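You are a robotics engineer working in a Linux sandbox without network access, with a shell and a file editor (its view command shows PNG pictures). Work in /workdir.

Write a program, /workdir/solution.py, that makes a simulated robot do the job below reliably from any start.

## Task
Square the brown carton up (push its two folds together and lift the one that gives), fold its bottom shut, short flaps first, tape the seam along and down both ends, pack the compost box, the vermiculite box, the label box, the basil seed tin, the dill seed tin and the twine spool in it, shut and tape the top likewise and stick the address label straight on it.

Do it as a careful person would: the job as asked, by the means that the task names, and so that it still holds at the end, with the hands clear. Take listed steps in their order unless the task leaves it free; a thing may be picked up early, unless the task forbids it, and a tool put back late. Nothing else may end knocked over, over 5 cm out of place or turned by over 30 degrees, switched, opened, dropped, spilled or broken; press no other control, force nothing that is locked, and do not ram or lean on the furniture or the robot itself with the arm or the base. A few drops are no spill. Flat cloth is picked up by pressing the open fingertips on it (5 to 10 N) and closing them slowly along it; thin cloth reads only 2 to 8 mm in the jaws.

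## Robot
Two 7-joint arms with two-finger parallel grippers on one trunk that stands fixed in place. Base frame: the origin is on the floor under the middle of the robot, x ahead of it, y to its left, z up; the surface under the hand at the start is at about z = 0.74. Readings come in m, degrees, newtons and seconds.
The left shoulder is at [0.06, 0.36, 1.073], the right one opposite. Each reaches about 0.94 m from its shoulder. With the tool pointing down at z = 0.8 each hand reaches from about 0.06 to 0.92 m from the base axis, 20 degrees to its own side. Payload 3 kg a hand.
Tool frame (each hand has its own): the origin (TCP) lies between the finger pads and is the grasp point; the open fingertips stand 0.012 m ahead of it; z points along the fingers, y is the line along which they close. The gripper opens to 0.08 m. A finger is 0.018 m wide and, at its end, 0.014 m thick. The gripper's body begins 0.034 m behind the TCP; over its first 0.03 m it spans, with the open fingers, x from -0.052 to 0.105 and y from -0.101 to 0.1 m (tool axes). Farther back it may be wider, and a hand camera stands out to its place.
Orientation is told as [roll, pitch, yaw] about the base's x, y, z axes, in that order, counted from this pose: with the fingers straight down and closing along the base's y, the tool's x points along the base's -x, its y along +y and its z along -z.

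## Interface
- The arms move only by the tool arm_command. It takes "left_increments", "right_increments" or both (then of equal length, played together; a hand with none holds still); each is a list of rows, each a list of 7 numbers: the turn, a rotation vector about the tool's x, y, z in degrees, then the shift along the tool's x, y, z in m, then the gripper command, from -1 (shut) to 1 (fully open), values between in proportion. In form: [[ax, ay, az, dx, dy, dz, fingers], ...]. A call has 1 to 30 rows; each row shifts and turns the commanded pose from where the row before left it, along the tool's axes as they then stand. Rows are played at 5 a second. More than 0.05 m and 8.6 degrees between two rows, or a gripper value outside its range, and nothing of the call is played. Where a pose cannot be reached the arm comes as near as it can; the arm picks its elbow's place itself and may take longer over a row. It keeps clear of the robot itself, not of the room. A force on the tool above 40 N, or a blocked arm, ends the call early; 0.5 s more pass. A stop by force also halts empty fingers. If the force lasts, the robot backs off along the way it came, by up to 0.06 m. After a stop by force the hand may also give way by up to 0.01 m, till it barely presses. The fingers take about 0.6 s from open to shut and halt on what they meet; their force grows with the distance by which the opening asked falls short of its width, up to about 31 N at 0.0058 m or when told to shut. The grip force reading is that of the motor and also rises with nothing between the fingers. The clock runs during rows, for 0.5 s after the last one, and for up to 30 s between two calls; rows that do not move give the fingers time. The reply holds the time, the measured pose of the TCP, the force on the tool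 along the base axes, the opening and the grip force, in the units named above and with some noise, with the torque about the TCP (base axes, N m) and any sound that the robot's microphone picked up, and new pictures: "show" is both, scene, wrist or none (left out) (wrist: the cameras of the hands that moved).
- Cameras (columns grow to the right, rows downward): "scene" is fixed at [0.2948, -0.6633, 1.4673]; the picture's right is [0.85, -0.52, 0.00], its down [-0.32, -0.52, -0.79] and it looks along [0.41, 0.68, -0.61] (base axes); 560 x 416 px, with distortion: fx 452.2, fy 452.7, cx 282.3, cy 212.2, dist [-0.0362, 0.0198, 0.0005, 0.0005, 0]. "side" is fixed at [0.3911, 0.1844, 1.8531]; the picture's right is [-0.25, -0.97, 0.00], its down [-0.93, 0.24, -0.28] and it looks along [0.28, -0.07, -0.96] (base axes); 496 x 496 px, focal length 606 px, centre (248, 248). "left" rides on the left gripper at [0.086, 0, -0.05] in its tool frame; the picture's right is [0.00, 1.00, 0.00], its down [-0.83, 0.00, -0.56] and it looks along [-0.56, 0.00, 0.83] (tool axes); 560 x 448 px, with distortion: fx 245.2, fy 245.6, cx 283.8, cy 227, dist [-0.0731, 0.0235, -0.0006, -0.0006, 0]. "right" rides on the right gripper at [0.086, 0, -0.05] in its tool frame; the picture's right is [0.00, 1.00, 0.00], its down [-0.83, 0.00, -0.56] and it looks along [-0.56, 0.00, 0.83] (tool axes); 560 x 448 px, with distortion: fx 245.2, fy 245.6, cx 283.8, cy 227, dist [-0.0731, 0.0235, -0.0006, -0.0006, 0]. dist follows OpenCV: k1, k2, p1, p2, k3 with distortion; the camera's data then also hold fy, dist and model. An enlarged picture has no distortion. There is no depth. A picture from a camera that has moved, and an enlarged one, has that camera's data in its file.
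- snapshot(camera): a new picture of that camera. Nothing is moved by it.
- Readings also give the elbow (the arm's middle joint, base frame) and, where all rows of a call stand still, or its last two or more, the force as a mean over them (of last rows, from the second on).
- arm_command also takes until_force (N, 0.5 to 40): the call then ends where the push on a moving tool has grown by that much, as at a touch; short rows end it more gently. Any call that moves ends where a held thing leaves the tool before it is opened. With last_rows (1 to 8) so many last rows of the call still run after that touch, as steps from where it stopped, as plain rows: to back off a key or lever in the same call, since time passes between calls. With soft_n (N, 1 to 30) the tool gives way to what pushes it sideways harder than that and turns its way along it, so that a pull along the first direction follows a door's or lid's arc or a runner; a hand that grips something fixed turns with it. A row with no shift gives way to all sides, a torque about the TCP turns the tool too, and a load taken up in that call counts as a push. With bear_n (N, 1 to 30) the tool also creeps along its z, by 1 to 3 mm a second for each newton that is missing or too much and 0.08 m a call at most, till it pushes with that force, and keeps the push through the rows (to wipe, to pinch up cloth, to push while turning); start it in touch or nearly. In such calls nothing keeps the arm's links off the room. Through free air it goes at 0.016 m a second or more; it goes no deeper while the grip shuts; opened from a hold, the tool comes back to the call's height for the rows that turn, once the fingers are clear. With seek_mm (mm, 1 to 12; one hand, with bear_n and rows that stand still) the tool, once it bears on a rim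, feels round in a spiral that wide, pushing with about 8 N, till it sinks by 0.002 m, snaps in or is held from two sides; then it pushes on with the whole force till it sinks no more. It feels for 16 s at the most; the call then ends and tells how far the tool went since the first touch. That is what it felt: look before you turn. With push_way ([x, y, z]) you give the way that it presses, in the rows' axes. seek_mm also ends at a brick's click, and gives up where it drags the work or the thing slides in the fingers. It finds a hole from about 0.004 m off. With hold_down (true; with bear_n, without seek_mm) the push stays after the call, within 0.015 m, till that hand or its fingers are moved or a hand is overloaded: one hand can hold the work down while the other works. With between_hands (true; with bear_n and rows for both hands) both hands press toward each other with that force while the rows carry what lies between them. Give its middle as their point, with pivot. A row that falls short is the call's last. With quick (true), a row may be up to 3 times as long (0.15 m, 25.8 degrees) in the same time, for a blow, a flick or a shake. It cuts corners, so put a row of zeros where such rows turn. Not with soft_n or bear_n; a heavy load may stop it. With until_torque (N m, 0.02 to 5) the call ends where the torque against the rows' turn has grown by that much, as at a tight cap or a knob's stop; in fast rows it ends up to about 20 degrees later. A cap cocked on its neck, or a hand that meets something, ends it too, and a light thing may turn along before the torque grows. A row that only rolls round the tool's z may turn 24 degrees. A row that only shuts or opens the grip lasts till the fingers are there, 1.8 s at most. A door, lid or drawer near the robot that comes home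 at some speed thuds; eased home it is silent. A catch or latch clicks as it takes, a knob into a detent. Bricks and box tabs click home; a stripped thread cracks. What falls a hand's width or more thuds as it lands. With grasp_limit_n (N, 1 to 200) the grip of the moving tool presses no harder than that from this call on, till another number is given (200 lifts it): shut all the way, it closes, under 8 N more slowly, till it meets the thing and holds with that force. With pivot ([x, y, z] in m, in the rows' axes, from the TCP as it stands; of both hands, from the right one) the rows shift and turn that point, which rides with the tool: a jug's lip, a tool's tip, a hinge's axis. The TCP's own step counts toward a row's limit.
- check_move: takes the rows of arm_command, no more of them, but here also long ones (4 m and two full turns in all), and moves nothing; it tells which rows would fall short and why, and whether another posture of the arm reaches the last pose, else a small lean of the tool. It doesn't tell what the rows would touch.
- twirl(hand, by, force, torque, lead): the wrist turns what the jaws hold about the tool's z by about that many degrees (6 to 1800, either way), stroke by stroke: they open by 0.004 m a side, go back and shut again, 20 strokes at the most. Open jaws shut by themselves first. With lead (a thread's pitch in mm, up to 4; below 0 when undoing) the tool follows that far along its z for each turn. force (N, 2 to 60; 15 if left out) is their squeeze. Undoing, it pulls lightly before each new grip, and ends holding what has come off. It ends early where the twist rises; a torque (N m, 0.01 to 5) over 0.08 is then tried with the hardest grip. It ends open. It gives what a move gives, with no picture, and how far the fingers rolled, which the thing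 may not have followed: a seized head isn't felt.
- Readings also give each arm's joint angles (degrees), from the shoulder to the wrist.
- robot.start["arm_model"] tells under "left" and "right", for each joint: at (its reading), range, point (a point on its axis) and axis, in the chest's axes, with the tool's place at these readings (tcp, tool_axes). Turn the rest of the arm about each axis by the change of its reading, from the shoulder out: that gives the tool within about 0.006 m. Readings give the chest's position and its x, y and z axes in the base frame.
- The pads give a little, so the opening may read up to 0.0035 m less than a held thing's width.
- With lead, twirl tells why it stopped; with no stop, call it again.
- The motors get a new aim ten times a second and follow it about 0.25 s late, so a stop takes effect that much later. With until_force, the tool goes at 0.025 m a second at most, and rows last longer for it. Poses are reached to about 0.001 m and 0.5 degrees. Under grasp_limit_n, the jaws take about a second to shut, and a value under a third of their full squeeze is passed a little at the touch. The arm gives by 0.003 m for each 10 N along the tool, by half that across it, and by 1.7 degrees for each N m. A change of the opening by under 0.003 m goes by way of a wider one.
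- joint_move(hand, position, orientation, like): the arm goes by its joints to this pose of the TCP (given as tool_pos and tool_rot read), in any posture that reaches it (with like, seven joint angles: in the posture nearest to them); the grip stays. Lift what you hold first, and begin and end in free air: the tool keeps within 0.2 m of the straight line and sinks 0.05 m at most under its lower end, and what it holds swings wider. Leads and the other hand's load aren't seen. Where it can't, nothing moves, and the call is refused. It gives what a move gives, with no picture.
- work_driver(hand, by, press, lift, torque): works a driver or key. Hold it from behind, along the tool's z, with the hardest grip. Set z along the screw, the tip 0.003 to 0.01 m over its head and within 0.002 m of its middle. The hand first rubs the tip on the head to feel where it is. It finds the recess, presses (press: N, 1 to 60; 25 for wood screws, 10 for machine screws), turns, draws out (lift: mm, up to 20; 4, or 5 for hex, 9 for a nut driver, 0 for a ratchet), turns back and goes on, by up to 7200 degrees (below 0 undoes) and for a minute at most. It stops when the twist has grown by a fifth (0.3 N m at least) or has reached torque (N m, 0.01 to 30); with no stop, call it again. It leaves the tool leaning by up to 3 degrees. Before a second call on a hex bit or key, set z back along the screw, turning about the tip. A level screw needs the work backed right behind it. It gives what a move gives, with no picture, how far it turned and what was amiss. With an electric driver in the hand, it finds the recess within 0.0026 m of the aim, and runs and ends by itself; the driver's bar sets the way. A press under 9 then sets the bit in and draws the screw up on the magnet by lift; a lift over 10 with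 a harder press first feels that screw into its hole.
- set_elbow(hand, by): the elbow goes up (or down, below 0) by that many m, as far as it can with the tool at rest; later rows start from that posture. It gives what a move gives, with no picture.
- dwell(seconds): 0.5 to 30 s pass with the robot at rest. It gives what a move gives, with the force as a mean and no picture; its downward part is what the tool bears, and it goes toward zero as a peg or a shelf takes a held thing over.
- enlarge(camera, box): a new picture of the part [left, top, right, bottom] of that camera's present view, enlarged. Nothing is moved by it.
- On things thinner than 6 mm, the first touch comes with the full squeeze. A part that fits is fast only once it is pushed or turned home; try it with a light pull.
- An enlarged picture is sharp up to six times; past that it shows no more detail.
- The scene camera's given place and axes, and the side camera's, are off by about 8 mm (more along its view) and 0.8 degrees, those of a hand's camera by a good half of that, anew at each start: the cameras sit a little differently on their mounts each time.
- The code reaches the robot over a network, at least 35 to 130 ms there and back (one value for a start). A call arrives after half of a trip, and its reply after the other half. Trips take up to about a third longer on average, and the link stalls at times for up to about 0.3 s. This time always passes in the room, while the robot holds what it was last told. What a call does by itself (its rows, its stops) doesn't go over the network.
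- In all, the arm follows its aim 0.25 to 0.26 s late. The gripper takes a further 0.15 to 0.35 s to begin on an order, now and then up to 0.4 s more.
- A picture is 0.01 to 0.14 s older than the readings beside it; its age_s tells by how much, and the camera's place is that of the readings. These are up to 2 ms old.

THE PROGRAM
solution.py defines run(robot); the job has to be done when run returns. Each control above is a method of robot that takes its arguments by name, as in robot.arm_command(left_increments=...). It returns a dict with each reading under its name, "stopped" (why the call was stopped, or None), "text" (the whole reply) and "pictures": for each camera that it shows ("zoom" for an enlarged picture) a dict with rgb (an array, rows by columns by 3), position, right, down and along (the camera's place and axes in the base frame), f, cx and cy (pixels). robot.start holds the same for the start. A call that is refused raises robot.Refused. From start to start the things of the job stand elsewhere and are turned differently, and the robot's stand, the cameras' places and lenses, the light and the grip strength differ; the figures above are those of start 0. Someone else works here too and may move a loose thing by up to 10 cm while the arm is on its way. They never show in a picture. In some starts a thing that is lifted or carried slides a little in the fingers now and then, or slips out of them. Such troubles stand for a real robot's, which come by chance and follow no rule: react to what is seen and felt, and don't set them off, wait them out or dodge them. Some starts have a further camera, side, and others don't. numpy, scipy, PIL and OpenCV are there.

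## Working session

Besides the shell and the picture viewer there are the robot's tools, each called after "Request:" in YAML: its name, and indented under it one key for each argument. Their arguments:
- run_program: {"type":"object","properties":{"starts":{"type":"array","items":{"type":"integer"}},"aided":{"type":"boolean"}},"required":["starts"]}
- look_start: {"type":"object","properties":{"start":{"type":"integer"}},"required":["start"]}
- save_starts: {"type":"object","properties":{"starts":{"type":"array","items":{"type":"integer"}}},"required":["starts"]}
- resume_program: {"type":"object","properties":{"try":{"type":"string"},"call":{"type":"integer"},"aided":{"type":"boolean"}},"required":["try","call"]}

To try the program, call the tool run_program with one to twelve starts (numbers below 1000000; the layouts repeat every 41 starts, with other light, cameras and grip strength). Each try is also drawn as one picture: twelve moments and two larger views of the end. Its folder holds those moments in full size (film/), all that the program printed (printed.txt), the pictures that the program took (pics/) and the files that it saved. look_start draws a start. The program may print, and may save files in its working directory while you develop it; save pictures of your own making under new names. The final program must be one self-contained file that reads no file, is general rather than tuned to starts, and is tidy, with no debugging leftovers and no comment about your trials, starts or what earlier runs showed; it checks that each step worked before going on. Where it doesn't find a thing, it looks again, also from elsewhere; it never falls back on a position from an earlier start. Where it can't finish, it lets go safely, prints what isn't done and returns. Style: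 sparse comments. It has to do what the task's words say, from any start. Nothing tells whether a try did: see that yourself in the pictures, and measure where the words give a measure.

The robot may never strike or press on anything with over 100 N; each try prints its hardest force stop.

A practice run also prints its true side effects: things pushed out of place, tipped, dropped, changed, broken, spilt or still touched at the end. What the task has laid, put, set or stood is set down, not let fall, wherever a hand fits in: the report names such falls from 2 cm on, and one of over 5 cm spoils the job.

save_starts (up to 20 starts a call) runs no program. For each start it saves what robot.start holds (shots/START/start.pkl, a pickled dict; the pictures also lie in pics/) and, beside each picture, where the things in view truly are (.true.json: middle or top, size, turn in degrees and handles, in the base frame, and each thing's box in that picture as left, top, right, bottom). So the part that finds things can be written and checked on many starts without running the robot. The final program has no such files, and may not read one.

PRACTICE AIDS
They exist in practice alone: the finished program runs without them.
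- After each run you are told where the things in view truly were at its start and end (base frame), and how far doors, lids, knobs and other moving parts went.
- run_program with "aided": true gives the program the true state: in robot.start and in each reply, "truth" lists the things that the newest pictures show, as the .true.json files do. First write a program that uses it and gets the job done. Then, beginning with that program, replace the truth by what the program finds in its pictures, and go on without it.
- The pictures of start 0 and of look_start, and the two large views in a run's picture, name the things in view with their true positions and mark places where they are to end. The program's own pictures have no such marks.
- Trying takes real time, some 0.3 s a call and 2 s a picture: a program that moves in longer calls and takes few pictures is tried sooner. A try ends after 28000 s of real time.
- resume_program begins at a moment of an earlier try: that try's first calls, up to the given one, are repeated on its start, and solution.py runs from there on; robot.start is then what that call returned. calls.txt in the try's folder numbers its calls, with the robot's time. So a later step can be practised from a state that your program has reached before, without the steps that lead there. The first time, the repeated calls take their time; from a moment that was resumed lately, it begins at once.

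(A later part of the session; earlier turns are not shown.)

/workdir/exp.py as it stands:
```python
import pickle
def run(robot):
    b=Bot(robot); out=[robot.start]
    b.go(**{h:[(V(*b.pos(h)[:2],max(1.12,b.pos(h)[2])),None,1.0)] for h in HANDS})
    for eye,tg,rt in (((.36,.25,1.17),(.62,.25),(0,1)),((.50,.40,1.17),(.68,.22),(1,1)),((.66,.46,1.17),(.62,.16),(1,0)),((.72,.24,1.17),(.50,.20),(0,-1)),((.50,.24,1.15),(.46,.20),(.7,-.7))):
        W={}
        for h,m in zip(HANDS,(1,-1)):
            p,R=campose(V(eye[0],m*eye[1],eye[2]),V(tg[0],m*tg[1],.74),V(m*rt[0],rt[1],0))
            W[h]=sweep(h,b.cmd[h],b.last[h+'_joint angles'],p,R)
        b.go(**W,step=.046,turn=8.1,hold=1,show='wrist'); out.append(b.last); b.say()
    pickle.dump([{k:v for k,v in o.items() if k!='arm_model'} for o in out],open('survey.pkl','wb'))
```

```bash
cd /workdir; for x in "049_start5 462" "050_start13 582" "050_start13 794" "057_start152 68"; do set -- $x; echo "== $1"; sed -n "$(($2-6)),$(($2))p" runs/$1/log.txt | cut -c1-170; sed -n "$(($2)),$(($2+25))p" runs/$1/log.txt | grep "follow\|find" | head -3 | cut -c1-170; done; head -30 runs/057_start142/calls.txt | cut -c1-200 | tail -8
```

```text
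== 049_start5
302 556.4 attempt:1767><lambda>:1736>seal:1556>tape:1583>steer:312 |r [0.636,-0.314,1.028] F[0.0,0.4,-3.8] g0.022 q[-48,22,60,106,-21,72,-20]
303 558.3 attempt:1767><lambda>:1736>seal:1556>tape:1583>steer:312 |r [0.648,-0.264,1.096] F[-0.4,-0.8,-4.3] g0.022 q[-83,47,96,126,-32,35,-7]
304 559.8 attempt:1767><lambda>:1736>seal:1556>tape:1583>steer:312 |r [0.664,-0.241,1.064] F[0.6,-0.1,-5.0] g0.022 q[-77,74,84,130,-61,9,8]
305 attempt:1767><lambda>:1736>seal:1556>tape:1587>check_seat:1176 PIC right
    hub [-0.1, 4.8, 2.8] {'yaw': 132.0, 'tilt': 90}
306 562.0 attempt:1767><lambda>:1736>seal:1556>tape:1590>roll:1577 |r [0.636,-0.208,1.016] F[0.5,0.4,0.7] g0.000 q[-71,63,73,134,-65,-8,16] 
      ! ['stopped in row 6 (right hand): the held thing left the tool; the commanded pose is now the measured one']
== 050_start13
    follow twine spool True [0.7624, 0.3941, -13.268] [1.0, 1.0] err(mm,deg) [-0.6, 0.1] -45.3 tilt 0 age 0 
434 860.0 attempt:1845>pack:1742>pack_one:1753>take:1223 |l [0.762,0.395,0.812] F[0.1,-0.4,0.6] g0.064 q[7,47,-11,89,12,45,-52]
435 861.7 attempt:1845>pack:1742>pack_one:1753>take:1224 |l [0.761,0.394,0.784] F[0.9,0.2,0.3] g0.064 q[6,50,-10,88,12,44,-53]
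436 863.8 attempt:1845>pack:1742>pack_one:1753>take:1225>grip:323 |l [0.761,0.394,0.785] F[-0.8,-0.7,0.1] g0.041 q[6,50,-10,88,12,44,-53]
437 865.2 attempt:1845>pack:1742>pack_one:1753>take:1231 |l [0.76,0.392,0.854] F[0.5,-0.3,0.5] g0.041 q[7,42,-11,90,10,49,-52]
438 868.8 attempt:1845>pack:1742>pack_one:1758>travel:400 |l [0.543,0.024,0.999] F[-1.5,-3.0,0.1] g0.000 q[33,11,2,115,0,53,-18] 
      ! ['heard: thud', 'stopped in row 16 (left hand): the held thing left the tool; the commanded pose is now the measured one']
    follow twine spool False [0.5461, 0.0288, -13.268] [0.0, 0.0] err(mm,deg) [-65.9, -172.2] -43.3 tilt 0 age 0 
    find twine spool True [0.6127, 0.2012, -4.058] [1.0, 1.0] err(mm,deg) [0.7, 0.2] -34.1 tilt 0 age 0 
    follow carton True [0.4591, -0.0361, -55.3052, -0.5132, 2.6229, 2.8046, -73.7977, -72.9827] [0.94, 0.9] err(mm,deg) [0.2, -0.1] -0.3 tilt 90 age 0 btf=-74 bw=91 ftf=-
== 050_start13
    hub [-1.1, -0.2, -0.6] {'yaw': 132.0, 'tilt': 88}
600 1190.5 attempt:1845><lambda>:1816>seal:1633>tape:1666>roll:1654 |r [0.601,-0.241,0.944] F[0.1,1.3,-4.8] g0.022 q[107,-66,-111,125,-135,-5,83]
601 1194.3 attempt:1845><lambda>:1816>seal:1633>tape:1667>touch:333 |r [0.584,-0.215,0.942] F[0.9,0.2,-4.1] g0.022 q[106,-70,-109,129,-140,0,86]
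  >>> Trouble: the roller did not meet the carton.
602 1196.0 attempt:1842>let_go:1825 |r [0.584,-0.215,1.042] F[-0.2,0.6,-4.4] g0.022 q[103,-50,-102,130,-124,-10,88]
603 1198.7 attempt:1842>let_go:1829>set_down:1262>steer:362>joint_move:405 |r [0.61,-0.268,1.124] F[0.2,0.9,0.8] g0.000 q[88,-56,-86,137,-88,6,35] 
      ! ['heard: thud', 'stopped (right hand): the held thing left the tool; the commanded pose is now the measured one']
    follow tape gun False [0.6083, -0.2672, 97.5909] [0.0, 0.0] err(mm,deg) [24.3, -56.2] -30.4 tilt 88 age 5 
    find tape gun False [0.6083, -0.2672, 97.5909] [0.0, 0.0] err(mm,deg) [24.3, -56.2] -30.4 tilt 88 age 5 
    follow tape gun False [0.6083, -0.2672, 97.5909] [0.0, 0.0] err(mm,deg) [24.3, -56.2] -30.4 tilt 88 age 15 
== 057_start152
35 >square_up:1580>bring_flat:1495>put_aside:1422>take:1334>approach:1323 PIC left
    follow vermiculite box True [0.5748, 0.0813, 47.4603] [1.0, 1.0] err(mm,deg) [-0.2, -0.7] 0.5 tilt 0 age 0 
36 54.9 attempt:2038>square_up:1580>bring_flat:1495>put_aside:1422>take:1337 |l [0.573,0.081,0.808] F[-0.2,0.6,0.6] g0.067 q[1,34,27,118,-28,34,-86]
37 57.0 attempt:2038>square_up:1580>bring_flat:1495>put_aside:1422>take:1338 |l [0.574,0.081,0.767] F[-0.4,0.1,-0.4] g0.067 q[3,39,24,116,-31,30,-84]
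38 59.6 38>square_up:1580>bring_flat:1495>put_aside:1422>take:1339>squeeze:346 |l [0.574,0.081,0.767] F[0.4,-0.8,-0.3] g0.044 q[3,39,24,116,-31,30,-84]
39 61.6 attempt:2038>square_up:1580>bring_flat:1495>put_aside:1422>take:1346 |l [0.573,0.081,0.838] F[0.4,-0.4,-0.1] g0.004 q[-1,30,30,119,-25,36,-88] 
      ! ['stopped in row 4 (left hand): the held thing left the tool; the commanded pose is now the measured one']
    find vermiculite box True [0.5839, 0.0723, 48.7699] [0.76, 0.7] err(mm,deg) [-1.1, -0.7] 2.8 tilt 0 age 0 
    find vermiculite box True [0.5793, 0.0755, 48.1785] [0.76, 0.7] err(mm,deg) [-5.7, 2.5] 2.2 tilt 0 age 0 
    find vermiculite box True [0.5704, 0.0661, 46.0925] [1.0, 0.74] err(mm,deg) [-14.6, -6.9] 0.1 tilt 0 age 0 
23 35.0 s snapshot
24 37.2 s arm_command
25 37.3 s snapshot
26 37.4 s snapshot
27 39.6 s arm_command
28 39.8 s snapshot
29 39.9 s snapshot
30 43.0 s arm_command
```

```bash
cd /workdir; cat src/c_see.py
```

```text
# ---------------------------------------------------------------- seeing

CELL = 0.004
BARE = 0.075


def block(x0, x1, y0, y1, z0, z1):
    return np.array([(x, y, z) for x in (x0, x1) for y in (y0, y1) for z in (z0, z1)])


def slab(length, width, height):
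    return block(-length / 2, length / 2, -width / 2, width / 2, 0, height)


def drum(x, y, r, z0, z1):
    return np.array([(x + r * cos(a), y + r * sin(a), z) for a in range(0, 360, 15) for z in (z0, z1)])


def hull(points):
    return cv2.convexHull(np.ascontiguousarray(points[:, :2], np.float32), returnPoints=False)[:, 0]


def depths(polygon, points):
    inward = unit(np.roll(polygon, -1, 0) - polygon)[:, ::-1] * (-1, 1)
    return points[:, :2] @ inward.T - (polygon * inward).sum(1)


def depth_in(polygon, points):
    """How far the points lie inside a convex counter-clockwise polygon (below zero: outside)."""
    return depths(polygon, points).min(1)


def placed(points, pose):
    c, s = cos(pose[2]), sin(pose[2])
    return points @ vec((c, s, 0), (-s, c, 0), (0, 0, 1)) + (pose[0], pose[1], TABLE)


def ground(points, pose):
    points = placed(points, pose)[:, :2]
    return points[hull(points)]


class Thing:
    """Convex parts on the table; the pose is x, y, yaw and any shape values."""

    slack = 0.0025

    def __init__(self, name, colour, parts, period, face=None, veils=(), sided=False):
        self.name, self.colour, self.parts, self.period, self.sided = name, colour, parts, period, sided
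        self.face = face or parts[:1]
        self.veils = list(veils)
        self.pose = None

    def shape(self, pose):
        return self.parts

    def contrast(self, view):
        return view.busy

    def telling(self, views):
        """How well the pictures bear out which end is which."""
        return agreement(self, views)[1]

    def centre(self, height=0.0):
        return vec(self.pose[0], self.pose[1], TABLE + height)

    def axis(self):
        return heading(self.pose[2])

    def bodies(self):
        return self.shape(self.pose) + self.veils

    def footprint(self, pose=None):
        return ground(np.vstack(self.bodies()), self.pose if pose is None else pose)


class View:
    """A hand camera's picture, with colours measured against the bare table.

    The mount holds the camera's own turn and shift errors and the shift of its arm's readings.
    """

    def __init__(self, picture, mount, gap, bare):
        self.eye = vec(*picture['position'])
        self.axes = np.array([picture[k] for k in ('right', 'down', 'along')], float)
        self.focal = vec(picture['f'], picture.get('fy', picture['f']))
        self.middle = vec(picture['cx'], picture['cy'])
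        self.lens = picture.get('dist', [0] * 5)
        self.mount = mount
        log = np.log(cv2.GaussianBlur(picture['rgb'].astype(np.float32), (0, 0), 0.7) + 6)
        tone = np.dstack([log[..., 0] - log[..., 1], log[..., 2] - log[..., 1], log[..., 1]])
        self.clear = np.zeros(tone.shape[:2], np.uint8)
        self.clear[3:-3, 3:-3] = 1
        for side in (1, -1):
            finger = np.vstack([block(-0.013, 0.013, gap / 2 - 0.003, gap / 2 + 0.02, -0.005, 0.015),
                                block(-0.02, 0.02, gap / 2 - 0.003, gap / 2 + 0.045, -0.04, -0.02)])
            outline = self.distort((finger * (1, side, 1) - CAMERA) @ CAMERA_AXES)
            cv2.fillConvexPoly(self.clear, outline[hull(outline)].astype(np.int32), 0)
        values, seen = self.sample(tone, grid(0.22, 0.95, -0.55, 0.55, TABLE, 0.008).reshape(-1, 3))
        values = values[seen]
        if len(values) > 50:
            greenest = np.median(values[values[:, 0] <= np.percentile(values[:, 0], 20)], 0)
            if bare is None or dist(greenest[:2], bare[:2]) < 0.16:
                bare = greenest
                for _ in range(4):
                    alike = np.hypot(*(values - bare)[:, :2].T) < 0.06
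                    bare = np.median(values[alike], 0) if alike.any() else bare
        self.bare = bare
        self.tone = (tone - bare).astype(np.float32)
        self.busy = cv2.morphologyEx(np.hypot(self.tone[..., 0], self.tone[..., 1]), cv2.MORPH_CLOSE, np.ones((3, 3)))
        self.empty = (self.busy < 0.06) & (np.abs(self.tone[..., 2] + 0.2) < 0.5)

    def local(self, points, mount=None):
        m = self.mount if mount is None else mount
        p = (points + m[6:] - self.eye) @ self.axes.T
        return p @ vec((1, m[2], -m[1]), (-m[2], 1, m[0]), (m[1], -m[0], 1)) + m[3:6]

    def distort(self, p):
        x, y = np.clip(p[..., :2] / np.maximum(p[..., 2:], 0.01), -2.5, 2.5).T
        k1, k2, p1, p2, k3 = self.lens
        r2 = x * x + y * y
        gain = 1 + r2 * (k1 + r2 * (k2 + r2 * k3))
        bent = [x * gain + 2 * p1 * x * y + p2 * (r2 + 2 * x * x), y * gain + p1 * (r2 + 2 * y * y) + 2 * p2 * x * y]
        return np.array(bent).T * self.focal + self.middle

    def pixels(self, points, mount=None):
        return self.distort(self.local(points, mount))

    def sample(self, image, points):
        """The image's values where the points show, and which of them are in view."""
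        h, w = self.clear.shape
        at = np.clip(self.pixels(points).round(), 0, (w - 1, h - 1)).astype(int)
        return image[at[..., 1], at[..., 0]], self.clear[at[..., 1], at[..., 0]] > 0

    def likeness(self, colour):
        low, high = vec(*colour).T
        return ((self.tone > low) & (self.tone < high)).all(-1)

    def outline(self, thing, pose):
        """Points on the thing's silhouette, as weights on its corners, with outward pixel normals."""
        parts = thing.shape(pose)
        solids = [placed(p, pose) for p in parts + thing.veils]
        local = [self.local(s) for s in solids]
        flat = [p[:, :2] / np.maximum(p[:, 2:], 0.01) for p in local]
        rings = [hull(f) for f in flat]
        corners = np.vstack(solids[:len(parts)])
        weights, tangents, first = [], [], 0
        for k, part in enumerate(parts):
            for i, j in zip(rings[k], np.roll(rings[k], -1)):
                if min(local[k][i, 2], local[k][j, 2]) < 0.03:
                    continue
                n = int(min(30, 1 + dist(flat[k][i], flat[k][j]) * self.focal[0] / 6))
                share = (np.arange(n) + 0.5) / n
                w = np.zeros((n, len(corners)))
                w[:, first + i], w[:, first + j] = 1 - share, share
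                p = self.local(w @ corners)
                free = np.ones(n, bool)
                for other, ring in enumerate(rings):
                    if other != k:
                        free &= depth_in(flat[other][ring], p[:, :2] / p[:, 2:]) < 0.001
                weights.append(w[free])
                tangents += [unit(solids[k][j] - solids[k][i])] * int(free.sum())
            first += len(part)
        if not tangents:
            return np.zeros((0, len(corners))), np.zeros((0, 2)), np.zeros((0, 2))
        weights = np.vstack(weights)
        at = self.pixels(weights @ corners)
        along = unit(self.pixels(weights @ corners + 0.001 * np.array(tangents)) - at)
        seen = self.sample(self.clear, weights @ corners)[1]
        return weights[seen], at[seen], (along[:, ::-1] * (1, -1))[seen]

    def edges(self, image, at, normal, reach):
        """Offset along each normal to the nearest drop of the image; nan if none, inf if all is bare."""
        t = np.arange(-reach - 4, reach + 3.1, 0.5)
        where = (at[:, None] + normal[:, None] * t[:, None]).T[::-1]
        value = map_coordinates(image, where, order=1, mode='nearest').T
        clear = map_coordinates(self.clear, where, order=0).T > 0
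        window = np.lib.stride_tricks.sliding_window_view(value, 15, axis=1)
        drop = (window[..., 7:9] > BARE).all(-1) & (window[..., 9:] <= BARE).all(-1)
        drop &= np.lib.stride_tricks.sliding_window_view(clear, 15, axis=1).all(-1)
        best = np.where(drop, np.abs(t[8:-6] - 1), 1e3).argmin(1)
        rows = np.arange(len(at))
        w = window[rows, best]
        half = (w[:, 1:9].max(1) + w[:, 11:].mean(1)) / 2
        last = 13 - (w[:, 13::-1] >= half[:, None]).argmax(1)
        part = (w[rows, last] - half) / (w[rows, last] - w[rows, last + 1] + 1e-9)
        offset = t[best + last] + 0.5 * np.clip(part, 0, 1)
        empty = value[:, np.abs(t + 2).argmin()] <= BARE
        return np.where(drop.any(1), offset, np.where(empty, np.inf, np.nan))


def grid(x0, x1, y0, y1, z, step=CELL):
    x, y = np.meshgrid(np.arange(x0, x1, step), np.arange(y0, y1, step))
    return np.dstack([x, y, np.full(x.shape, z)])


def fit(things, views, reaches, mounts=()):
    """Fits the things' poses, and the given camera mounts, to their silhouettes."""
    cuts = np.cumsum([len(t.pose) for t in things] + [9] * len(mounts))[:-1]
    spread = np.concatenate([vec(0.03, 0.03, *[20] * (len(t.pose) - 2)) for t in things]
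                            + [np.repeat((0.006, 0.004, 0.001), 3)] * len(mounts))
    prior = np.concatenate([t.pose for t in things] + [np.zeros(9)] * len(mounts))
    x = np.concatenate([t.pose for t in things] + list(mounts))
    index = np.split(np.arange(len(x)), cuts)
    for reach in reaches:
        rows, misses = [np.zeros((0, len(x)))], [[]]
        for view in views:
            own = [index[len(things) + i] for i, m in enumerate(mounts) if m is view.mount]
            for k, thing in enumerate(things):
                weights, at, normal = view.outline(thing, thing.pose)
                offset = view.edges(thing.contrast(view), at, normal, reach) if len(at) else np.zeros(0)
                ok = np.isfinite(offset)
                slope = np.zeros((ok.sum(), len(x)))
                for i in np.concatenate([index[k]] + own) if ok.any() else ():
                    y = x.copy()
                    y[i] += spread[i] / 100
                    corners = placed(np.vstack(thing.shape(y[index[k]])), y[index[k]])
                    moved = view.pixels(weights[ok] @ corners, y[own[0]] if own else None)
                    slope[:, i] = ((moved - at[ok]) * normal[ok]).sum(1) * 100
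                rows.append(slope)
                misses.append(offset[ok])
        slope, miss = np.vstack(rows), np.concatenate(misses)
        step = np.zeros(len(x))
        for width in (reach, reach / 2, reach / 4, reach / 5):
            weighted = slope.T / (1 + ((miss - slope @ step) / width) ** 2)
            step = np.linalg.solve(weighted @ slope + np.eye(len(x)), weighted @ miss + (prior - x) / spread)
        x = x + step * spread
        for thing, i in zip(things, index):
            thing.pose = x[i]
        for mount, i in zip(mounts, index[len(things):]):
            mount[:] = x[i]


def agreement(thing, views, tolerance=1.5):
    """Share of the telling silhouette points that lie on an edge, and the share of all points."""
    good = telling = total = 0
    for view in views:
        _, at, normal = view.outline(thing, thing.pose)
        if len(at):
            offset = view.edges(thing.contrast(view), at, normal, 8)
            slack = max(tolerance, thing.slack * view.focal[0] / dist(view.eye, thing.centre()))
            good += (np.abs(offset) < slack).sum()
            telling += (~np.isnan(offset)).sum()
            total += len(at)
    return good / max(telling, 8), good / max(total, 8)


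def candidates(thing, views, table, near, taken):
    """Poses at which the thing's coloured face fits the pictures, best first."""
    x0, x1, y0, y1 = (0.1, 1.1, -0.8, 0.8) if near is None else np.repeat(near[:2], 2) + 0.36 * vec(-1, 1, -1, 1)
    cells = grid(x0, x1, y0, y1, TABLE + thing.face[0][:, 2].max())
    votes, count = np.zeros((2, *cells.shape[:2]), np.float32)
    for view in views:
        alike, seen = view.sample(view.likeness(thing.colour) - 0.3 * view.empty, cells)
        weight = seen / np.maximum(np.linalg.norm(cells - view.eye, axis=-1), 0.2) ** 2
        votes += alike * weight
        count += weight
    heat = votes / (count + 0.2)
    heat[depth_in(table, cells.reshape(-1, 3)).reshape(heat.shape) < -0.03] = -0.1
    pixel = lambda points, x, y: ((points[:, :2] - (x, y)) / CELL).round().astype(np.int32)
    for other in taken:
        cv2.fillConvexPoly(heat, pixel(other.footprint(), x0, y0), -0.1)
    size = int(np.abs(np.vstack(thing.face)[:, :2]).max() * 1.42 / CELL) + 5
    scores = []
    yaws = np.arange(0, max(thing.period, 1), 10)
    for yaw in yaws:
        inside = np.zeros((2 * size + 1,) * 2, np.uint8)
        for face in thing.face:
            cv2.fillConvexPoly(inside, pixel(ground(face, (0, 0, yaw)), -size * CELL, -size * CELL), 1)
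        rim = cv2.dilate(inside, np.ones((9, 9))) - cv2.dilate(inside, np.ones((3, 3)))
        kernel = inside / inside.sum() - 0.8 * rim / rim.sum()
        scores.append(cv2.filter2D(heat, -1, kernel, borderType=cv2.BORDER_CONSTANT))
    best, which = np.max(scores, 0), np.argmax(scores, 0)
    if near is not None:
        best[np.linalg.norm(cells[..., :2] - near[:2], axis=-1) > 0.2] = 0
    for _ in range(3):
        i, j = np.unravel_index(best.argmax(), best.shape)
        if best[i, j] < 0.12:
            return
        yield vec(*cells[i, j, :2], yaws[which[i, j]])
        cv2.circle(best, (int(j), int(i)), 8, 0, -1)


def follow(thing, views):
    """Refits a thing that is expected to be about where it was."""
    before = thing.pose
    fit([thing], views, (14, 10, 6, 4, 3))
    sure, share = agreement(thing, views)
    if sure > 0.7 and share > 0.25:
        return True
    thing.pose = before
    return False


def find(thing, views, table, near=None, taken=(), tolerance=1.5):
    before = thing.pose
    for pose in candidates(thing, views, table, near, taken):
        tried = []
        for flip in (0, 180) if thing.sided else (0,):
            thing.pose = pose + (0, 0, flip)
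            if before is not None and not thing.sided and thing.period:
                thing.pose = vec(*pose[:2], before[2] + wrap(pose[2] - before[2], thing.period), *before[3:])
            fit([thing], views, (14, 10, 6, 4))
            tried.append((thing.telling(views) if thing.sided else 0, thing.pose))
        thing.pose = max(tried, key=lambda t: t[0])[1]
        sure, share = agreement(thing, views, tolerance)
        if sure > 0.7 and share > 0.3:
            return True
    thing.pose = before
    return False


def find_fallen(good, views, table, near, taken):
    """Finds a good that may have come to lie on any of its sides."""
    before, found = good.pose, []
    for way in good.ways:
        good.lay(way)
        if find(good, views, table, near, taken):
            found.append((sum(agreement(good, views)), way, good.pose))
        good.pose = before
    _, way, good.pose = max(found, key=lambda f: f[0], default=(0, good.ways[0], before))
    good.lay(way)
    return bool(found)


def coloured(views, points, colour):
    """The share of the points in view that show the colour."""
    found = [view.sample(view.likeness(colour), points) for view in views]
    alike = np.concatenate([like[seen] for like, seen in found])
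    return alike.sum() / (len(alike) + 1)


def bare_cells(views):
    """Points of the table that the pictures show bare."""
    cells = grid(0.1, 1.15, -0.85, 0.85, TABLE, 0.008)
    votes = 0
    for view in views:
        bare, seen = view.sample(view.empty, cells)
        votes = votes + (bare & seen)
    bare = cv2.morphologyEx((votes > 0).astype(np.uint8), cv2.MORPH_OPEN, np.ones((3, 3)))
    _, labels, stats, _ = cv2.connectedComponentsWithStats(bare)
    if len(stats) < 2:
        raise Failed('the table is not in sight')
    return cells[labels == 1 + stats[1:, cv2.CC_STAT_AREA].argmax()]
```

```bash
cd /workdir; grep "tape gun" runs/050_start13/log.txt | tail -3 | cut -c1-170;  grep "tape gun" runs/049_start5/log.txt | tail -3 | cut -c1-170; sed -n 170,182p runs/057_start142/log.txt | cut -c1-200; cat tools/pv.py; python3 tools/pv.py 057_start142 2 1 127 129 130 132
```

```text
    follow tape gun False [0.6083, -0.2672, 97.5909] [0.0, 0.0] err(mm,deg) [24.3, -56.2] -30.4 tilt 88 age 49 
    find tape gun False [0.6083, -0.2672, 97.5909] [0.0, 0.0] err(mm,deg) [24.3, -56.2] -30.4 tilt 88 age 49 
  >>> Trouble: the tape gun is not to be found.
    follow tape gun True [0.6133, -0.3724, 41.2895] [0.99, 0.95] err(mm,deg) [0.3, -0.4] 0.3 tilt 0 age 0 
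    follow tape gun True [0.6118, -0.3732, 41.2362] [0.99, 0.95] err(mm,deg) [-0.2, -1.2] 0.2 tilt 0 age 0 
    follow tape gun True [0.612, -0.373, 41.2397] [0.99, 0.94] err(mm,deg) [0.0, -1.0] 0.2 tilt 0 age 0 
      ! ['heard: thud', 'stopped in row 11 (left hand): the held thing left the tool; the commanded pose is now the measured one']
  >>> Trouble: stopped in row 11 (left hand): the held thing left the tool.
124 217.1 attempt:2035>let_go:2017 |l [0.695,0.166,0.856] F[-0.3,0.1,-0.1] g0.000 q[23,41,0,90,-26,62,-52]
125 218.9 attempt:2035>let_go:2021 |l [0.695,0.168,0.957] F[0.3,-0.8,0.0] g0.000 q[22,33,1,89,-24,71,-56]
126 220.8 attempt:2035>let_go:2021 |r [0.601,-0.457,1.18] F[0.5,0.4,0.3] g0.060 q[-12,-2,2,105,0,77,-100]
127 223.0 attempt:2035>let_go:2028>look_for_dropped:2003>release:349>grip:343 |l [0.695,0.168,0.957] F[0.0,-0.8,-0.2] g0.080 q[22,33,0,89,-24,71,-56]
128 223.8 attempt:2035>let_go:2028>look_for_dropped:2003>release:350 |l [0.695,0.168,0.957] F[-0.2,-0.1,0.0] g0.080 q[22,33,0,89,-24,71,-56]
129 226.6 attempt:2035>let_go:2028>look_for_dropped:2007>locate:1262>travel:434 |l [0.658,0.18,1.082] F[0.4,-0.2,0.6] g0.080 q[20,29,-5,74,2,98,-1]
130 attempt:2035>let_go:2028>look_for_dropped:2007>locate:1262 PIC left
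    follow tape gun False [0.6947, 0.1677, 270.4935] [0.0, 0.0] err(mm,deg) [-86.3, -118.3] -17.5 tilt 176 age 0 
    find tape gun False [0.6947, 0.1677, 270.4935] [0.0, 0.0] err(mm,deg) [-86.3, -118.3] -17.5 tilt 176 age 0 
131 230.5 >look_for_dropped:2007>locate:1264><genexpr>:1264>scan:1203>travel:434 |l [0.444,0.251,1.115] F[0.5,0.5,-0.9] g0.080 q[20,-26,-4,138,-1,71,17] |r [0.444,-0.251,1.115] F[0.0,-0.1,-0.1] g0.080
132 let_go:2028>look_for_dropped:2007>locate:1264><genexpr>:1264>scan:1203 PIC left
"""pv.py RUN cols scale n.. : program pictures by call number (n or n:x0,y0,x1,y1)"""
import sys,pickle,glob,cv2,numpy as np
pics=pickle.load(open(glob.glob(f'/workdir/runs/{sys.argv[1]}')[0]+'/pics.pkl','rb'))[0]; D={p[0]:p[2]['rgb'] for p in pics}
if len(sys.argv)==2: print([(p[0],p[1][0]) for p in pics]); sys.exit()
cols,sc=int(sys.argv[2]),float(sys.argv[3]); ims=[]
for a in sys.argv[4:]:
    n,*b=a.split(':'); im=D[int(n)]
    if b: x0,y0,x1,y1=map(int,b[0].split(',')); im=im[y0:y1,x0:x1]
    im=cv2.resize(im,None,fx=sc,fy=sc,interpolation=cv2.INTER_CUBIC if sc>1 else cv2.INTER_AREA); cv2.putText(im,n,(4,16),0,.5,(255,255,0),1); ims.append(im)
H,W=max(i.shape[0] for i in ims),max(i.shape[1] for i in ims); S=np.zeros((H*-(-len(ims)//cols),W*cols,3),np.uint8)
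for k,i in enumerate(ims): S[k//cols*H:k//cols*H+i.shape[0],k%cols*W:k%cols*W+i.shape[1]]=i
cv2.imwrite('/workdir/tmp/a.png',S[...,::-1])Traceback (most recent call last):
  File "/workdir/tools/pv.py", line 7, in <module>
    n,*b=a.split(':'); im=D[int(n)]
                          ~^^^^^^^^
KeyError: 127
```

```bash
cd /workdir; python3 tools/pv.py 057_start142 2 1 117 130 135 138; python3 tools/pv.py 057_start142 | cut -c1-600
```

```text
[(3, 'l'), (4, 'r'), (6, 'l'), (7, 'r'), (9, 'l'), (10, 'r'), (12, 'l'), (13, 'r'), (15, 'l'), (16, 'r'), (18, 'l'), (19, 'r'), (22, 'l'), (23, 'r'), (25, 'l'), (26, 'r'), (28, 'l'), (29, 'r'), (31, 'l'), (32, 'r'), (34, 'l'), (35, 'r'), (49, 'l'), (51, 'l'), (52, 'r'), (54, 'l'), (55, 'r'), (57, 'l'), (58, 'r'), (60, 'l'), (61, 'r'), (63, 'l'), (64, 'r'), (67, 'r'), (78, 'r'), (80, 'r'), (91, 'r'), (93, 'l'), (94, 'r'), (100, 'l'), (101, 'r'), (106, 'l'), (107, 'r'), (113, 'l'), (114, 'r'), (117, 'l'), (121, 'l'), (130, 'l'), (132, 'l'), (133, 'r'), (135, 'l'), (136, 'r'), (138, 'l'), (139, '
```

View /workdir/tmp/a.png

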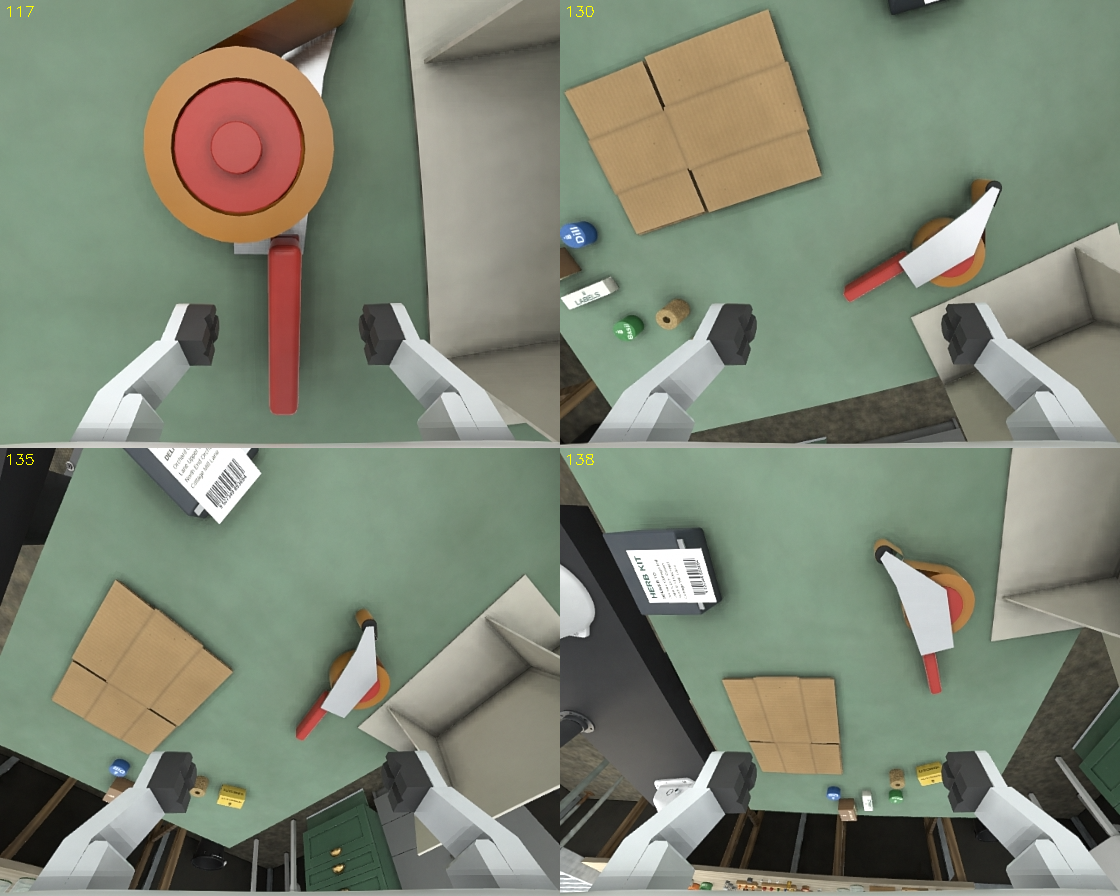

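```bash
cd /workdir; cat tools/build.py tools/exp.py; cat src/a_geom.py | sed -n 1,74p; cat tools/mock.py | cut -c1-220
```

```text
import sys,glob,pickle
# build.py final | build.py LAST [RUN STEP]
src=''.join(open(f).read() for f in sorted(glob.glob('/workdir/src/[a-y]_*.py')))
if sys.argv[1]!='final':
    res=None
    if len(sys.argv)>2:
        res=glob.glob(f'/workdir/runs/{sys.argv[2]}')[0]+f'/state{sys.argv[3]}.pkl'; print('resume at call',pickle.load(open(res,'rb'))[0])
    src+=open('/workdir/src/z_dev.py').read()+f'LAST={sys.argv[1]}\nRESUME={res!r}\n'
compile(src,'solution.py','exec'); open('/workdir/solution.py','w').write(src); print(src.count('\n'),'lines')
"""exp.py FILE [RUN STEP]: solution.py = src + dev spy + FILE (defines experiment(job))"""
import sys,glob
src=''.join(open(f).read() for f in sorted(glob.glob('/workdir/src/[a-y]_*.py')))
res=glob.glob(f'/workdir/runs/{sys.argv[2]}')[0]+f'/state{sys.argv[3]}.pkl' if len(sys.argv)>2 else None
src+=open('/workdir/src/z_dev.py').read()+f'LAST=12\nRESUME={res!r}\n'+open(sys.argv[1]).read()+'\nJob.steps=lambda job:[("experiment",lambda:None)]*'+(sys.argv[3] if res else '0')+'+[("experiment",lambda:experiment(job))]\nJob.attempt=lambda job,step:step()\n'
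compile(src,'solution.py','exec'); open('/workdir/solution.py','w').write(src)
"""Squares, folds, tapes, packs and labels the brown carton."""
import contextlib
import itertools
import math
import re
from collections import namedtuple

import cv2
import numpy as np
from scipy.ndimage import map_coordinates
from scipy.optimize import least_squares
from scipy.spatial import ConvexHull
from scipy.spatial.transform import Rotation

X, Y, Z = np.eye(3)
HANDS = ('left', 'right')
SIDE = {'left': 1, 'right': -1}
OTHER = {'left': 'right', 'right': 'left'}
TABLE = 0.74


class Failed(Exception):
    pass


def vec(*a):
    return np.array(a, float)


def unit(v):
    v = np.asarray(v, float)
    return v / (np.linalg.norm(v, axis=-1, keepdims=True) + 1e-12)


def dist(a, b=0):
    return float(np.linalg.norm(np.asarray(a) - b))


def cos(a):
    return math.cos(math.radians(a))


def sin(a):
    return math.sin(math.radians(a))


def heading(a):
    return vec(cos(a), sin(a), 0)


def bearing(v):
    return math.degrees(math.atan2(v[1], v[0]))


def wrap(a, period=360):
    return (a + period / 2) % period - period / 2


def level(p, z):
    return vec(p[0], p[1], z)


def turn(axis, a):
    return Rotation.from_rotvec(unit(axis) * math.radians(a)).as_matrix()


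def angle_about(a, b, axis):
    return np.degrees(np.arctan2((np.cross(a, b) * axis).sum(-1), (a * b).sum(-1)))


def frame(z, x):
    z = unit(z)
    x = unit(x - z * (x @ z))
    return np.column_stack([x, np.cross(z, x), z])
"""Offline kinematic mock: python errors, reach, clearances. usage: mock.py [-v] [-fast] N.."""
import sys,glob,pickle,time,traceback,os
import numpy as np
sys.path.insert(0,'/workdir/tools'); import fol,arm2
src=''.join(open(f).read() for f in sorted(glob.glob('/workdir/src/[a-y]_*.py')))
open(f'/tmp/sol{os.getpid()}.py','w').write(src); os.replace(f'/tmp/sol{os.getpid()}.py','/tmp/sol.py'); exec(compile(src,'/tmp/sol.py','exec'))
np.set_printoptions(precision=3,suppress=True,linewidth=170)
ST=pickle.load(open('/workdir/shots/0/start.pkl','rb')); AM=ST['arm_model']
def fkp(h,q):
    m=AM[h]; R=np.eye(3); t=vec(0,0,1.073); P=[]
    for i in range(7):
        a=unit(m['axis'][i]); p=np.array(m['point'][i]); P.append(R@p+t)
        Q=turn(a,q[i]-m['at'][i]); t=t+R@(p-Q@p); R=R@Q
    return np.array(P)
COL={'flat carton':(150,110,70),'carton':(150,110,70),'tape gun':(170,40,35),'address label':(235,235,235),'leaflet':(205,200,180),'compost box':(150,110,70),'vermiculite box':(210,180,50),'label box':(225,225,225),'basi
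TRACE=os.environ.get('TRACE')
class Mock:
    class Refused(Exception): pass
    def __init__(s,lay,verbose):
        s.lay,s.tab=lay; s.v=verbose; s.n=0; s.t=0; s.job=None; s.notes={}; s.held={}
        s.p={h:vec(*ST[h+'_tool_pos']) for h in HANDS}; s.R={h:DOWN.copy() for h in HANDS}; s.q={h:vec(*ST[h+'_joint angles']) for h in HANDS}
        s.g={h:.08 for h in HANDS}; s.F={h:np.zeros(3) for h in HANDS}; s.start=dict(s.reply(),arm_model=AM); s.ob={}
    def reply(s,stopped=None,text=''):
        s.n+=1; o=dict(t=s.t,stopped=stopped,text=text,pictures={})
        for h in HANDS:
            o.update({h+'_tool_pos':s.p[h].tolist(),h+'_tool_rot':Rotation.from_matrix(s.R[h]@DOWN.T).as_euler('xyz',degrees=True).tolist(),h+'_contact_force':s.F[h].tolist(),h+'_ft_torque':[0,0,0],h+'_finger_gap':s.g[h]
        return o
    def site(s):
        f=sys._getframe(); out=[]
        while f:
            if f.f_code.co_filename=='/tmp/sol.py' and isinstance(f.f_locals.get('self'),Job): out.append(f)
            f=f.f_back
        return out
    def note(s,kind,val,extra=''):
        k=('>'.join(f'{f.f_code.co_name}:{f.f_lineno}' for f in s.site()[::-1] if f.f_code.co_name not in('look','attempt'))[-60:],kind)
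        if k not in s.notes or val<s.notes[k][0]: s.notes[k]=(val,extra,s.n)
    def check(s,h):
        j=s.job; p,R=s.p[h],s.R[h]; names=[f.f_code.co_name for f in s.site()]
        pts=hand_points(s.g[h]); pts=p+pts[pts[:,2]>-.2]@R.T; P=fkp(h,s.q[h])
        arm=np.vstack([np.linspace(P[3],P[5],8),np.linspace(P[5],p-.16*R[:,2],4)])
        for t in s.world():
            if t.name in s.held.values() : continue
            key=(t.name,tuple(t.pose),getattr(t,'middle',0))
            if key not in s.ob: s.ob[key]=[ConvexHull(placed(b+(np.arange(len(b))%2)[:,None]*vec(0,0,1e-4),t.pose)).equations for b in t.bodies()]
            d=min((pts@E[:,:3].T+E[:,3]).max(1).min() for E in s.ob[key]); a=min((arm@E[:,:3].T+E[:,3]).max(1).min() for E in s.ob[key])-.055
            box=t.name in('carton','flat carton'); transit=any(n in('look','rest') for n in names) or sys._getframe(3).f_code.co_name in('fly','steer') or sys._getframe(2).f_code.co_name=='steer'
            mine=any(f.f_locals.get('thing') is t for f in s.site()) or t.name=='address label' and 'peel_label' in names
            if (d<.003 and not (box and not transit) and not (mine and not transit)) : s.note(f'{h} hand near {t.name}',d)
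            if a<(-.01 if box else .01): s.note(f'{h} ARM near {t.name}',a)
        if h in s.held and s.held[h]=='tape gun':
            G=np.vstack(j.gun.bodies()); hp,hR,_=hand_pose(vec(0,0,0),GUN_GRASP); G=(placed(G,vec(0,0,0))-hp)@hR@R.T+p
            for t in s.world():
                if t is j.gun or t.name=='carton' and sys._getframe(2).f_code.co_name!='steer' and sys._getframe(3).f_code.co_name!='fly': continue
                d=min((G@E[:,:3].T+E[:,3]).max(1).min() for E in s.ob[(t.name,tuple(t.pose),getattr(t,'middle',0))])
                if d<.002: s.note(f'GUN near {t.name}',d)
        o=OTHER[h]; Po=fkp(o,s.q[o]); oa=np.vstack([np.linspace(Po[3],Po[5],8),np.linspace(Po[5],s.p[o]-.07*s.R[o][:,2],5)])
        d=arm2.gap(s.q['left'],s.q['right'],s.g['left'],s.g['right'])
        if d[0]<.05: s.note('arms close '+d[1]+'/'+d[2],d[0])
        if s.held.get(h)=='tape gun':
            d=np.linalg.norm(np.vstack([G,pts])[:,None]-oa,axis=-1).min()-.06
            if d<.015: s.note('gun/hand near other arm',d)
        if pts[:,2].min()<TABLE-.006: s.note(f'{h} under table',pts[:,2].min()-TABLE)
    def track(s,h,p,R,like=None):
        if like is not None:
            q,m=postures(h,p,R)
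            if not len(q): raise s.Refused('no')
            i=np.argmin(((q-like)**2).sum(1)); q1,ok=fol.follow(h,q[i],*s.off(h,p,R))
            P=np.array([fol.fk(h,s.q[h]+(q1-s.q[h])*t)[0] for t in np.linspace(0,1,9)]); dev=np.linalg.norm(P-np.linspace(P[0],P[-1],9),axis=1).max()
            if dev>.2 or P[:,2].min()<min(P[0,2],P[-1,2])-.05: s.note(f'{h} REFUSED',-dev); raise s.Refused('no way')
            if dev>.1: s.note(f'{h} jm swing',-dev)
            q0=s.q[h]
            for t in (.25,.5,.75) if dev>.02 else ():
                s.q[h]=q0+(q1-q0)*t; s.p[h],s.R[h]=fol.fk(h,s.q[h])[:2]; s.check(h)
        else: q1,ok=fol.follow(h,s.q[h],*s.off(h,p,R))
        m=np.minimum(q1-JOINT_MIN,JOINT_MAX-q1); m[[0,2]]+=10*(abs(q1[1])<25)
        if not ok: s.note(f'{h} SHORT',-1,(p,q1.round())); return False
        if m.min()<3 or q1[3]>169: s.note(f'{h} margin j{m.argmin()+1}',m.min(),(p,q1.round()))
        if abs(q1[4])>100 and s.held.get(h)!='tape gun' and abs(q1[5])<25: s.note(f'{h} wrist spin',-abs(q1[4]),q1.round())
        s.q[h]=q1; s.p[h]=p; s.R[h]=R; return True
    def off(s,h,p,R): return p,R
    def arm_command(s,**kw):
        rows={h:kw[h+'_increments'] for h in HANDS if h+'_increments' in kw}; n={len(r) for r in rows.values()}
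        assert len(n)==1 and 1<=min(n)<=30,n
        import json; json.dumps(kw)
        fr=s.site(); name=fr[0].f_code.co_name; stop=None; text=''
        for h,rs in rows.items():
            for r in rs:
                assert len(r)==7 and dist(r[:3])<=8.6 and dist(r[3:6])<=.05 and -1<=r[6]<=1,r
        for i in range(min(n)):
            for h,rs in rows.items():
                r=rs[i]; g=(r[6]+1)*.04
                if g<.001 and name=='take': s.held[h]=fr[0].f_locals['thing'].name; s.w=fr[0].f_locals['grasp'].width-.001
                if g>.001: s.held.pop(h,None)
                s.g[h]=s.w if h in s.held else g
                if dist(r[:6])>0:
                    if not s.track(h,s.p[h]+s.R[h]@r[3:6],s.R[h]@Rotation.from_rotvec(r[:3],degrees=True).as_matrix()): return s.reply()
                    s.check(h)
            s.t+=.2 if 'until_force' not in kw else max(.2,dist(r[3:6])/.025)
        s.t+=.7
        if TRACE and TRACE in [f.f_code.co_name for f in fr]: print('      ',s.n,fr[0].f_code.co_name,fr[0].f_lineno,*[f'{h[0]} {s.p[h]} {s.q[h].round().astype(int).tolist()}' for h in rows])
        if 'until_force' in kw and name!='take':
            f=sys._getframe(); back=0
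            while f and f.f_code.co_name!='touch': f=f.f_back
            if f: back=dist(f.f_locals['way'])
            s.p[h]=s.p[h]-back*unit(s.R[h]@r[3:6]); stop='changed by as much as was asked'
        for h in HANDS: s.F[h]=np.zeros(3)
        if name=='tumble' and 'u' in fr[0].f_locals and 'gap' in fr[0].f_locals and 'squeeze' not in fr[0].f_locals: u=fr[0].f_locals['u']; s.F={'right':7*u,'left':-7*u}
        if name=='tumble' and 'squeeze' in fr[0].f_locals and min(n)>12: s.job.carton.pose=vec(5,5,*s.job.carton.pose[2:])
        return s.reply(stop,'heard: rip' if name in('tape','roll') else '')
    def joint_move(s,hand,position,orientation,like):
        s.nj=getattr(s,'nj',0)+1
        R=Rotation.from_euler('xyz',orientation,degrees=True).as_matrix()@DOWN
        s.track(hand,vec(*position),R,vec(*like)); s.check(hand); s.t+=2.5
        if TRACE and TRACE in [f.f_code.co_name for f in s.site()]: print('       jm',hand[0],s.p[hand],s.q[hand].round())
        return s.reply()
    def set_elbow(s,hand,by):
        s.ne=getattr(s,'ne',0)+1
        s.q[hand]=fol.elbow_up(hand,s.q[hand]); s.t+=2; return s.reply()
    def dwell(s,seconds): s.t+=seconds; return s.reply()
    def world(s):
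        j=s.job; out=[]
        for t in [j.flat if j.carton.pose is None else j.carton,j.gun,j.label,j.leaflet]+[g for g in j.goods if g not in j.packed]:
            if t.pose is None:
                import copy; t=copy.copy(t); t.pose=s.lay[t.name]
            out.append(t)
        return out
    def snapshot(s,camera):
        h=camera; A=(s.R[h]@CAMERA_AXES).T
        pic=dict(position=s.p[h]+s.R[h]@CAMERA,right=A[0],down=A[1],along=A[2],f=245.2,fy=245.6,cx=283.8,cy=227,dist=[-0.0731,0.0235,-0.0006,-0.0006,0],rgb=np.full((448,560,3),(120,150,125),np.uint8))
        if not FAST:
            v=View(pic,np.zeros(9),.08,None); im=pic['rgb']
            for t in sorted(s.world(),key=lambda t:-dist(t.centre(),v.eye)):
                for b in t.shape(t.pose):
                    c=placed(b,t.pose); c=(c[:,None,None]+(c[None,:,None]-c[:,None,None])*vec(0,.25,.5)[:,None]).reshape(-1,3); c=c[v.local(c)[:,2]>.03]
                    if len(c)>3:
                        px=v.pixels(c); cv2.fillConvexPoly(im,(px[hull(px)]*16).astype(np.int32),COL[t.name],cv2.LINE_AA,4)
            s.lastpic=im
        s.n+=1; return dict(pictures={h:pic},text='')
def draw(j,n):
    S=420; px=lambda p:(int((0.8-p[1])*S),int((1.15-p[0])*S)); im=np.full((int(1.15*S),int(1.6*S),3),255,np.uint8)
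    poly=lambda P,c:cv2.polylines(im,[np.array([px(p) for p in P])],True,c,1,cv2.LINE_AA)
    poly(j.table,(0,160,0))
    for z in j.zones: poly(z,(255,120,0))
    for t in j.others():
        for b in t.bodies(): poly(ground(b,t.pose),(0,0,255) if t is j.gun else (0,0,0))
        cv2.putText(im,t.name[:4],px(t.pose),0,.35,(200,0,0))
    for h in HANDS: cv2.circle(im,px(SHOULDER[h]),int(.08*S),(0,0,0)); cv2.circle(im,px(j.arms.place(h)),5,(200,0,200),-1)
    cv2.putText(im,str(n),(5,20),0,.7,(0,0,0)); cv2.imwrite(f'/workdir/tmp/d{n}.png',im)
_route=route
def route(model,hand,start,approach,work,bias):
    r=_route(model,hand,start,approach,work,bias)
    if r[1] is None: print('    no posture',hand,[(i,len(approach),p.round(2).tolist(),R[:,2].round(1).tolist()) for i,(p,R) in enumerate(approach) if not len(postures(hand,p,R)[0])][:2])
    return r
if __name__=='__main__':
    FAST='-slow' not in sys.argv; V='-v' in sys.argv
    _follow,_find,_fit=follow,find,fit
    for n in [int(a) for a in sys.argv[1:] if a[0]!='-']:
        lay=pickle.load(open(f'/workdir/tmp/lays/{n}.pkl','rb')); m=Mock(lay,V); job=m.job=Job(m); t0=time.time()
        def find(t,*a,**k):
            if t.pose is None: t.pose=lay[0][t.name].copy()
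            return True
        def follow(t,views):
            if not FAST and t.name=='carton':
                p=t.pose.copy(); ok=_follow(t,views); print('   follow',ok,t.pose-p,agreement(t,views)); t.pose=p
            return True
        if FAST: agreement=lambda *a:(1,1)
        def fit(*a,**k):
            if not FAST and len(a)==3: _fit(*a)
        hub_slip=lambda v:np.zeros(3)
        coloured=lambda v,p,c:float(len(v)>1)
        Job.tape_shows=lambda j:True
        bare_cells=lambda v:np.c_[lay[1],np.full(len(lay[1]),TABLE)]
        if os.path.exists('/workdir/tools/mockpatch.py'): exec(open('/workdir/tools/mockpatch.py').read())
        try:
            for name,step in job.steps():
                step()
                if V: print('  ',name,m.n,round(m.t))
            draw(job,n)
            print(n,'done',m.n,'calls',round(m.t),'s; cpu',round(time.time()-t0),'jm',m.nj,'elbow',getattr(m,'ne',0))
        except Failed as e: draw(job,n); print(n,'FAILED',name,e,[f'{f.name}:{f.lineno}' for f in traceback.extract_tb(e.__traceback__)][1:])
        except Exception: print(n,'CRASH',traceback.format_exc()[-900:])
        for k,v in m.notes.items():
            if not (k[1].startswith("arms close") and v[0]>.03 or "raise_wall" in k[0] and "ARM" in k[1] or "splay" in k[0] and "j4" in k[1]): print('    ',v[2],*k,round(v[0],3),v[1] if V else '')
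```

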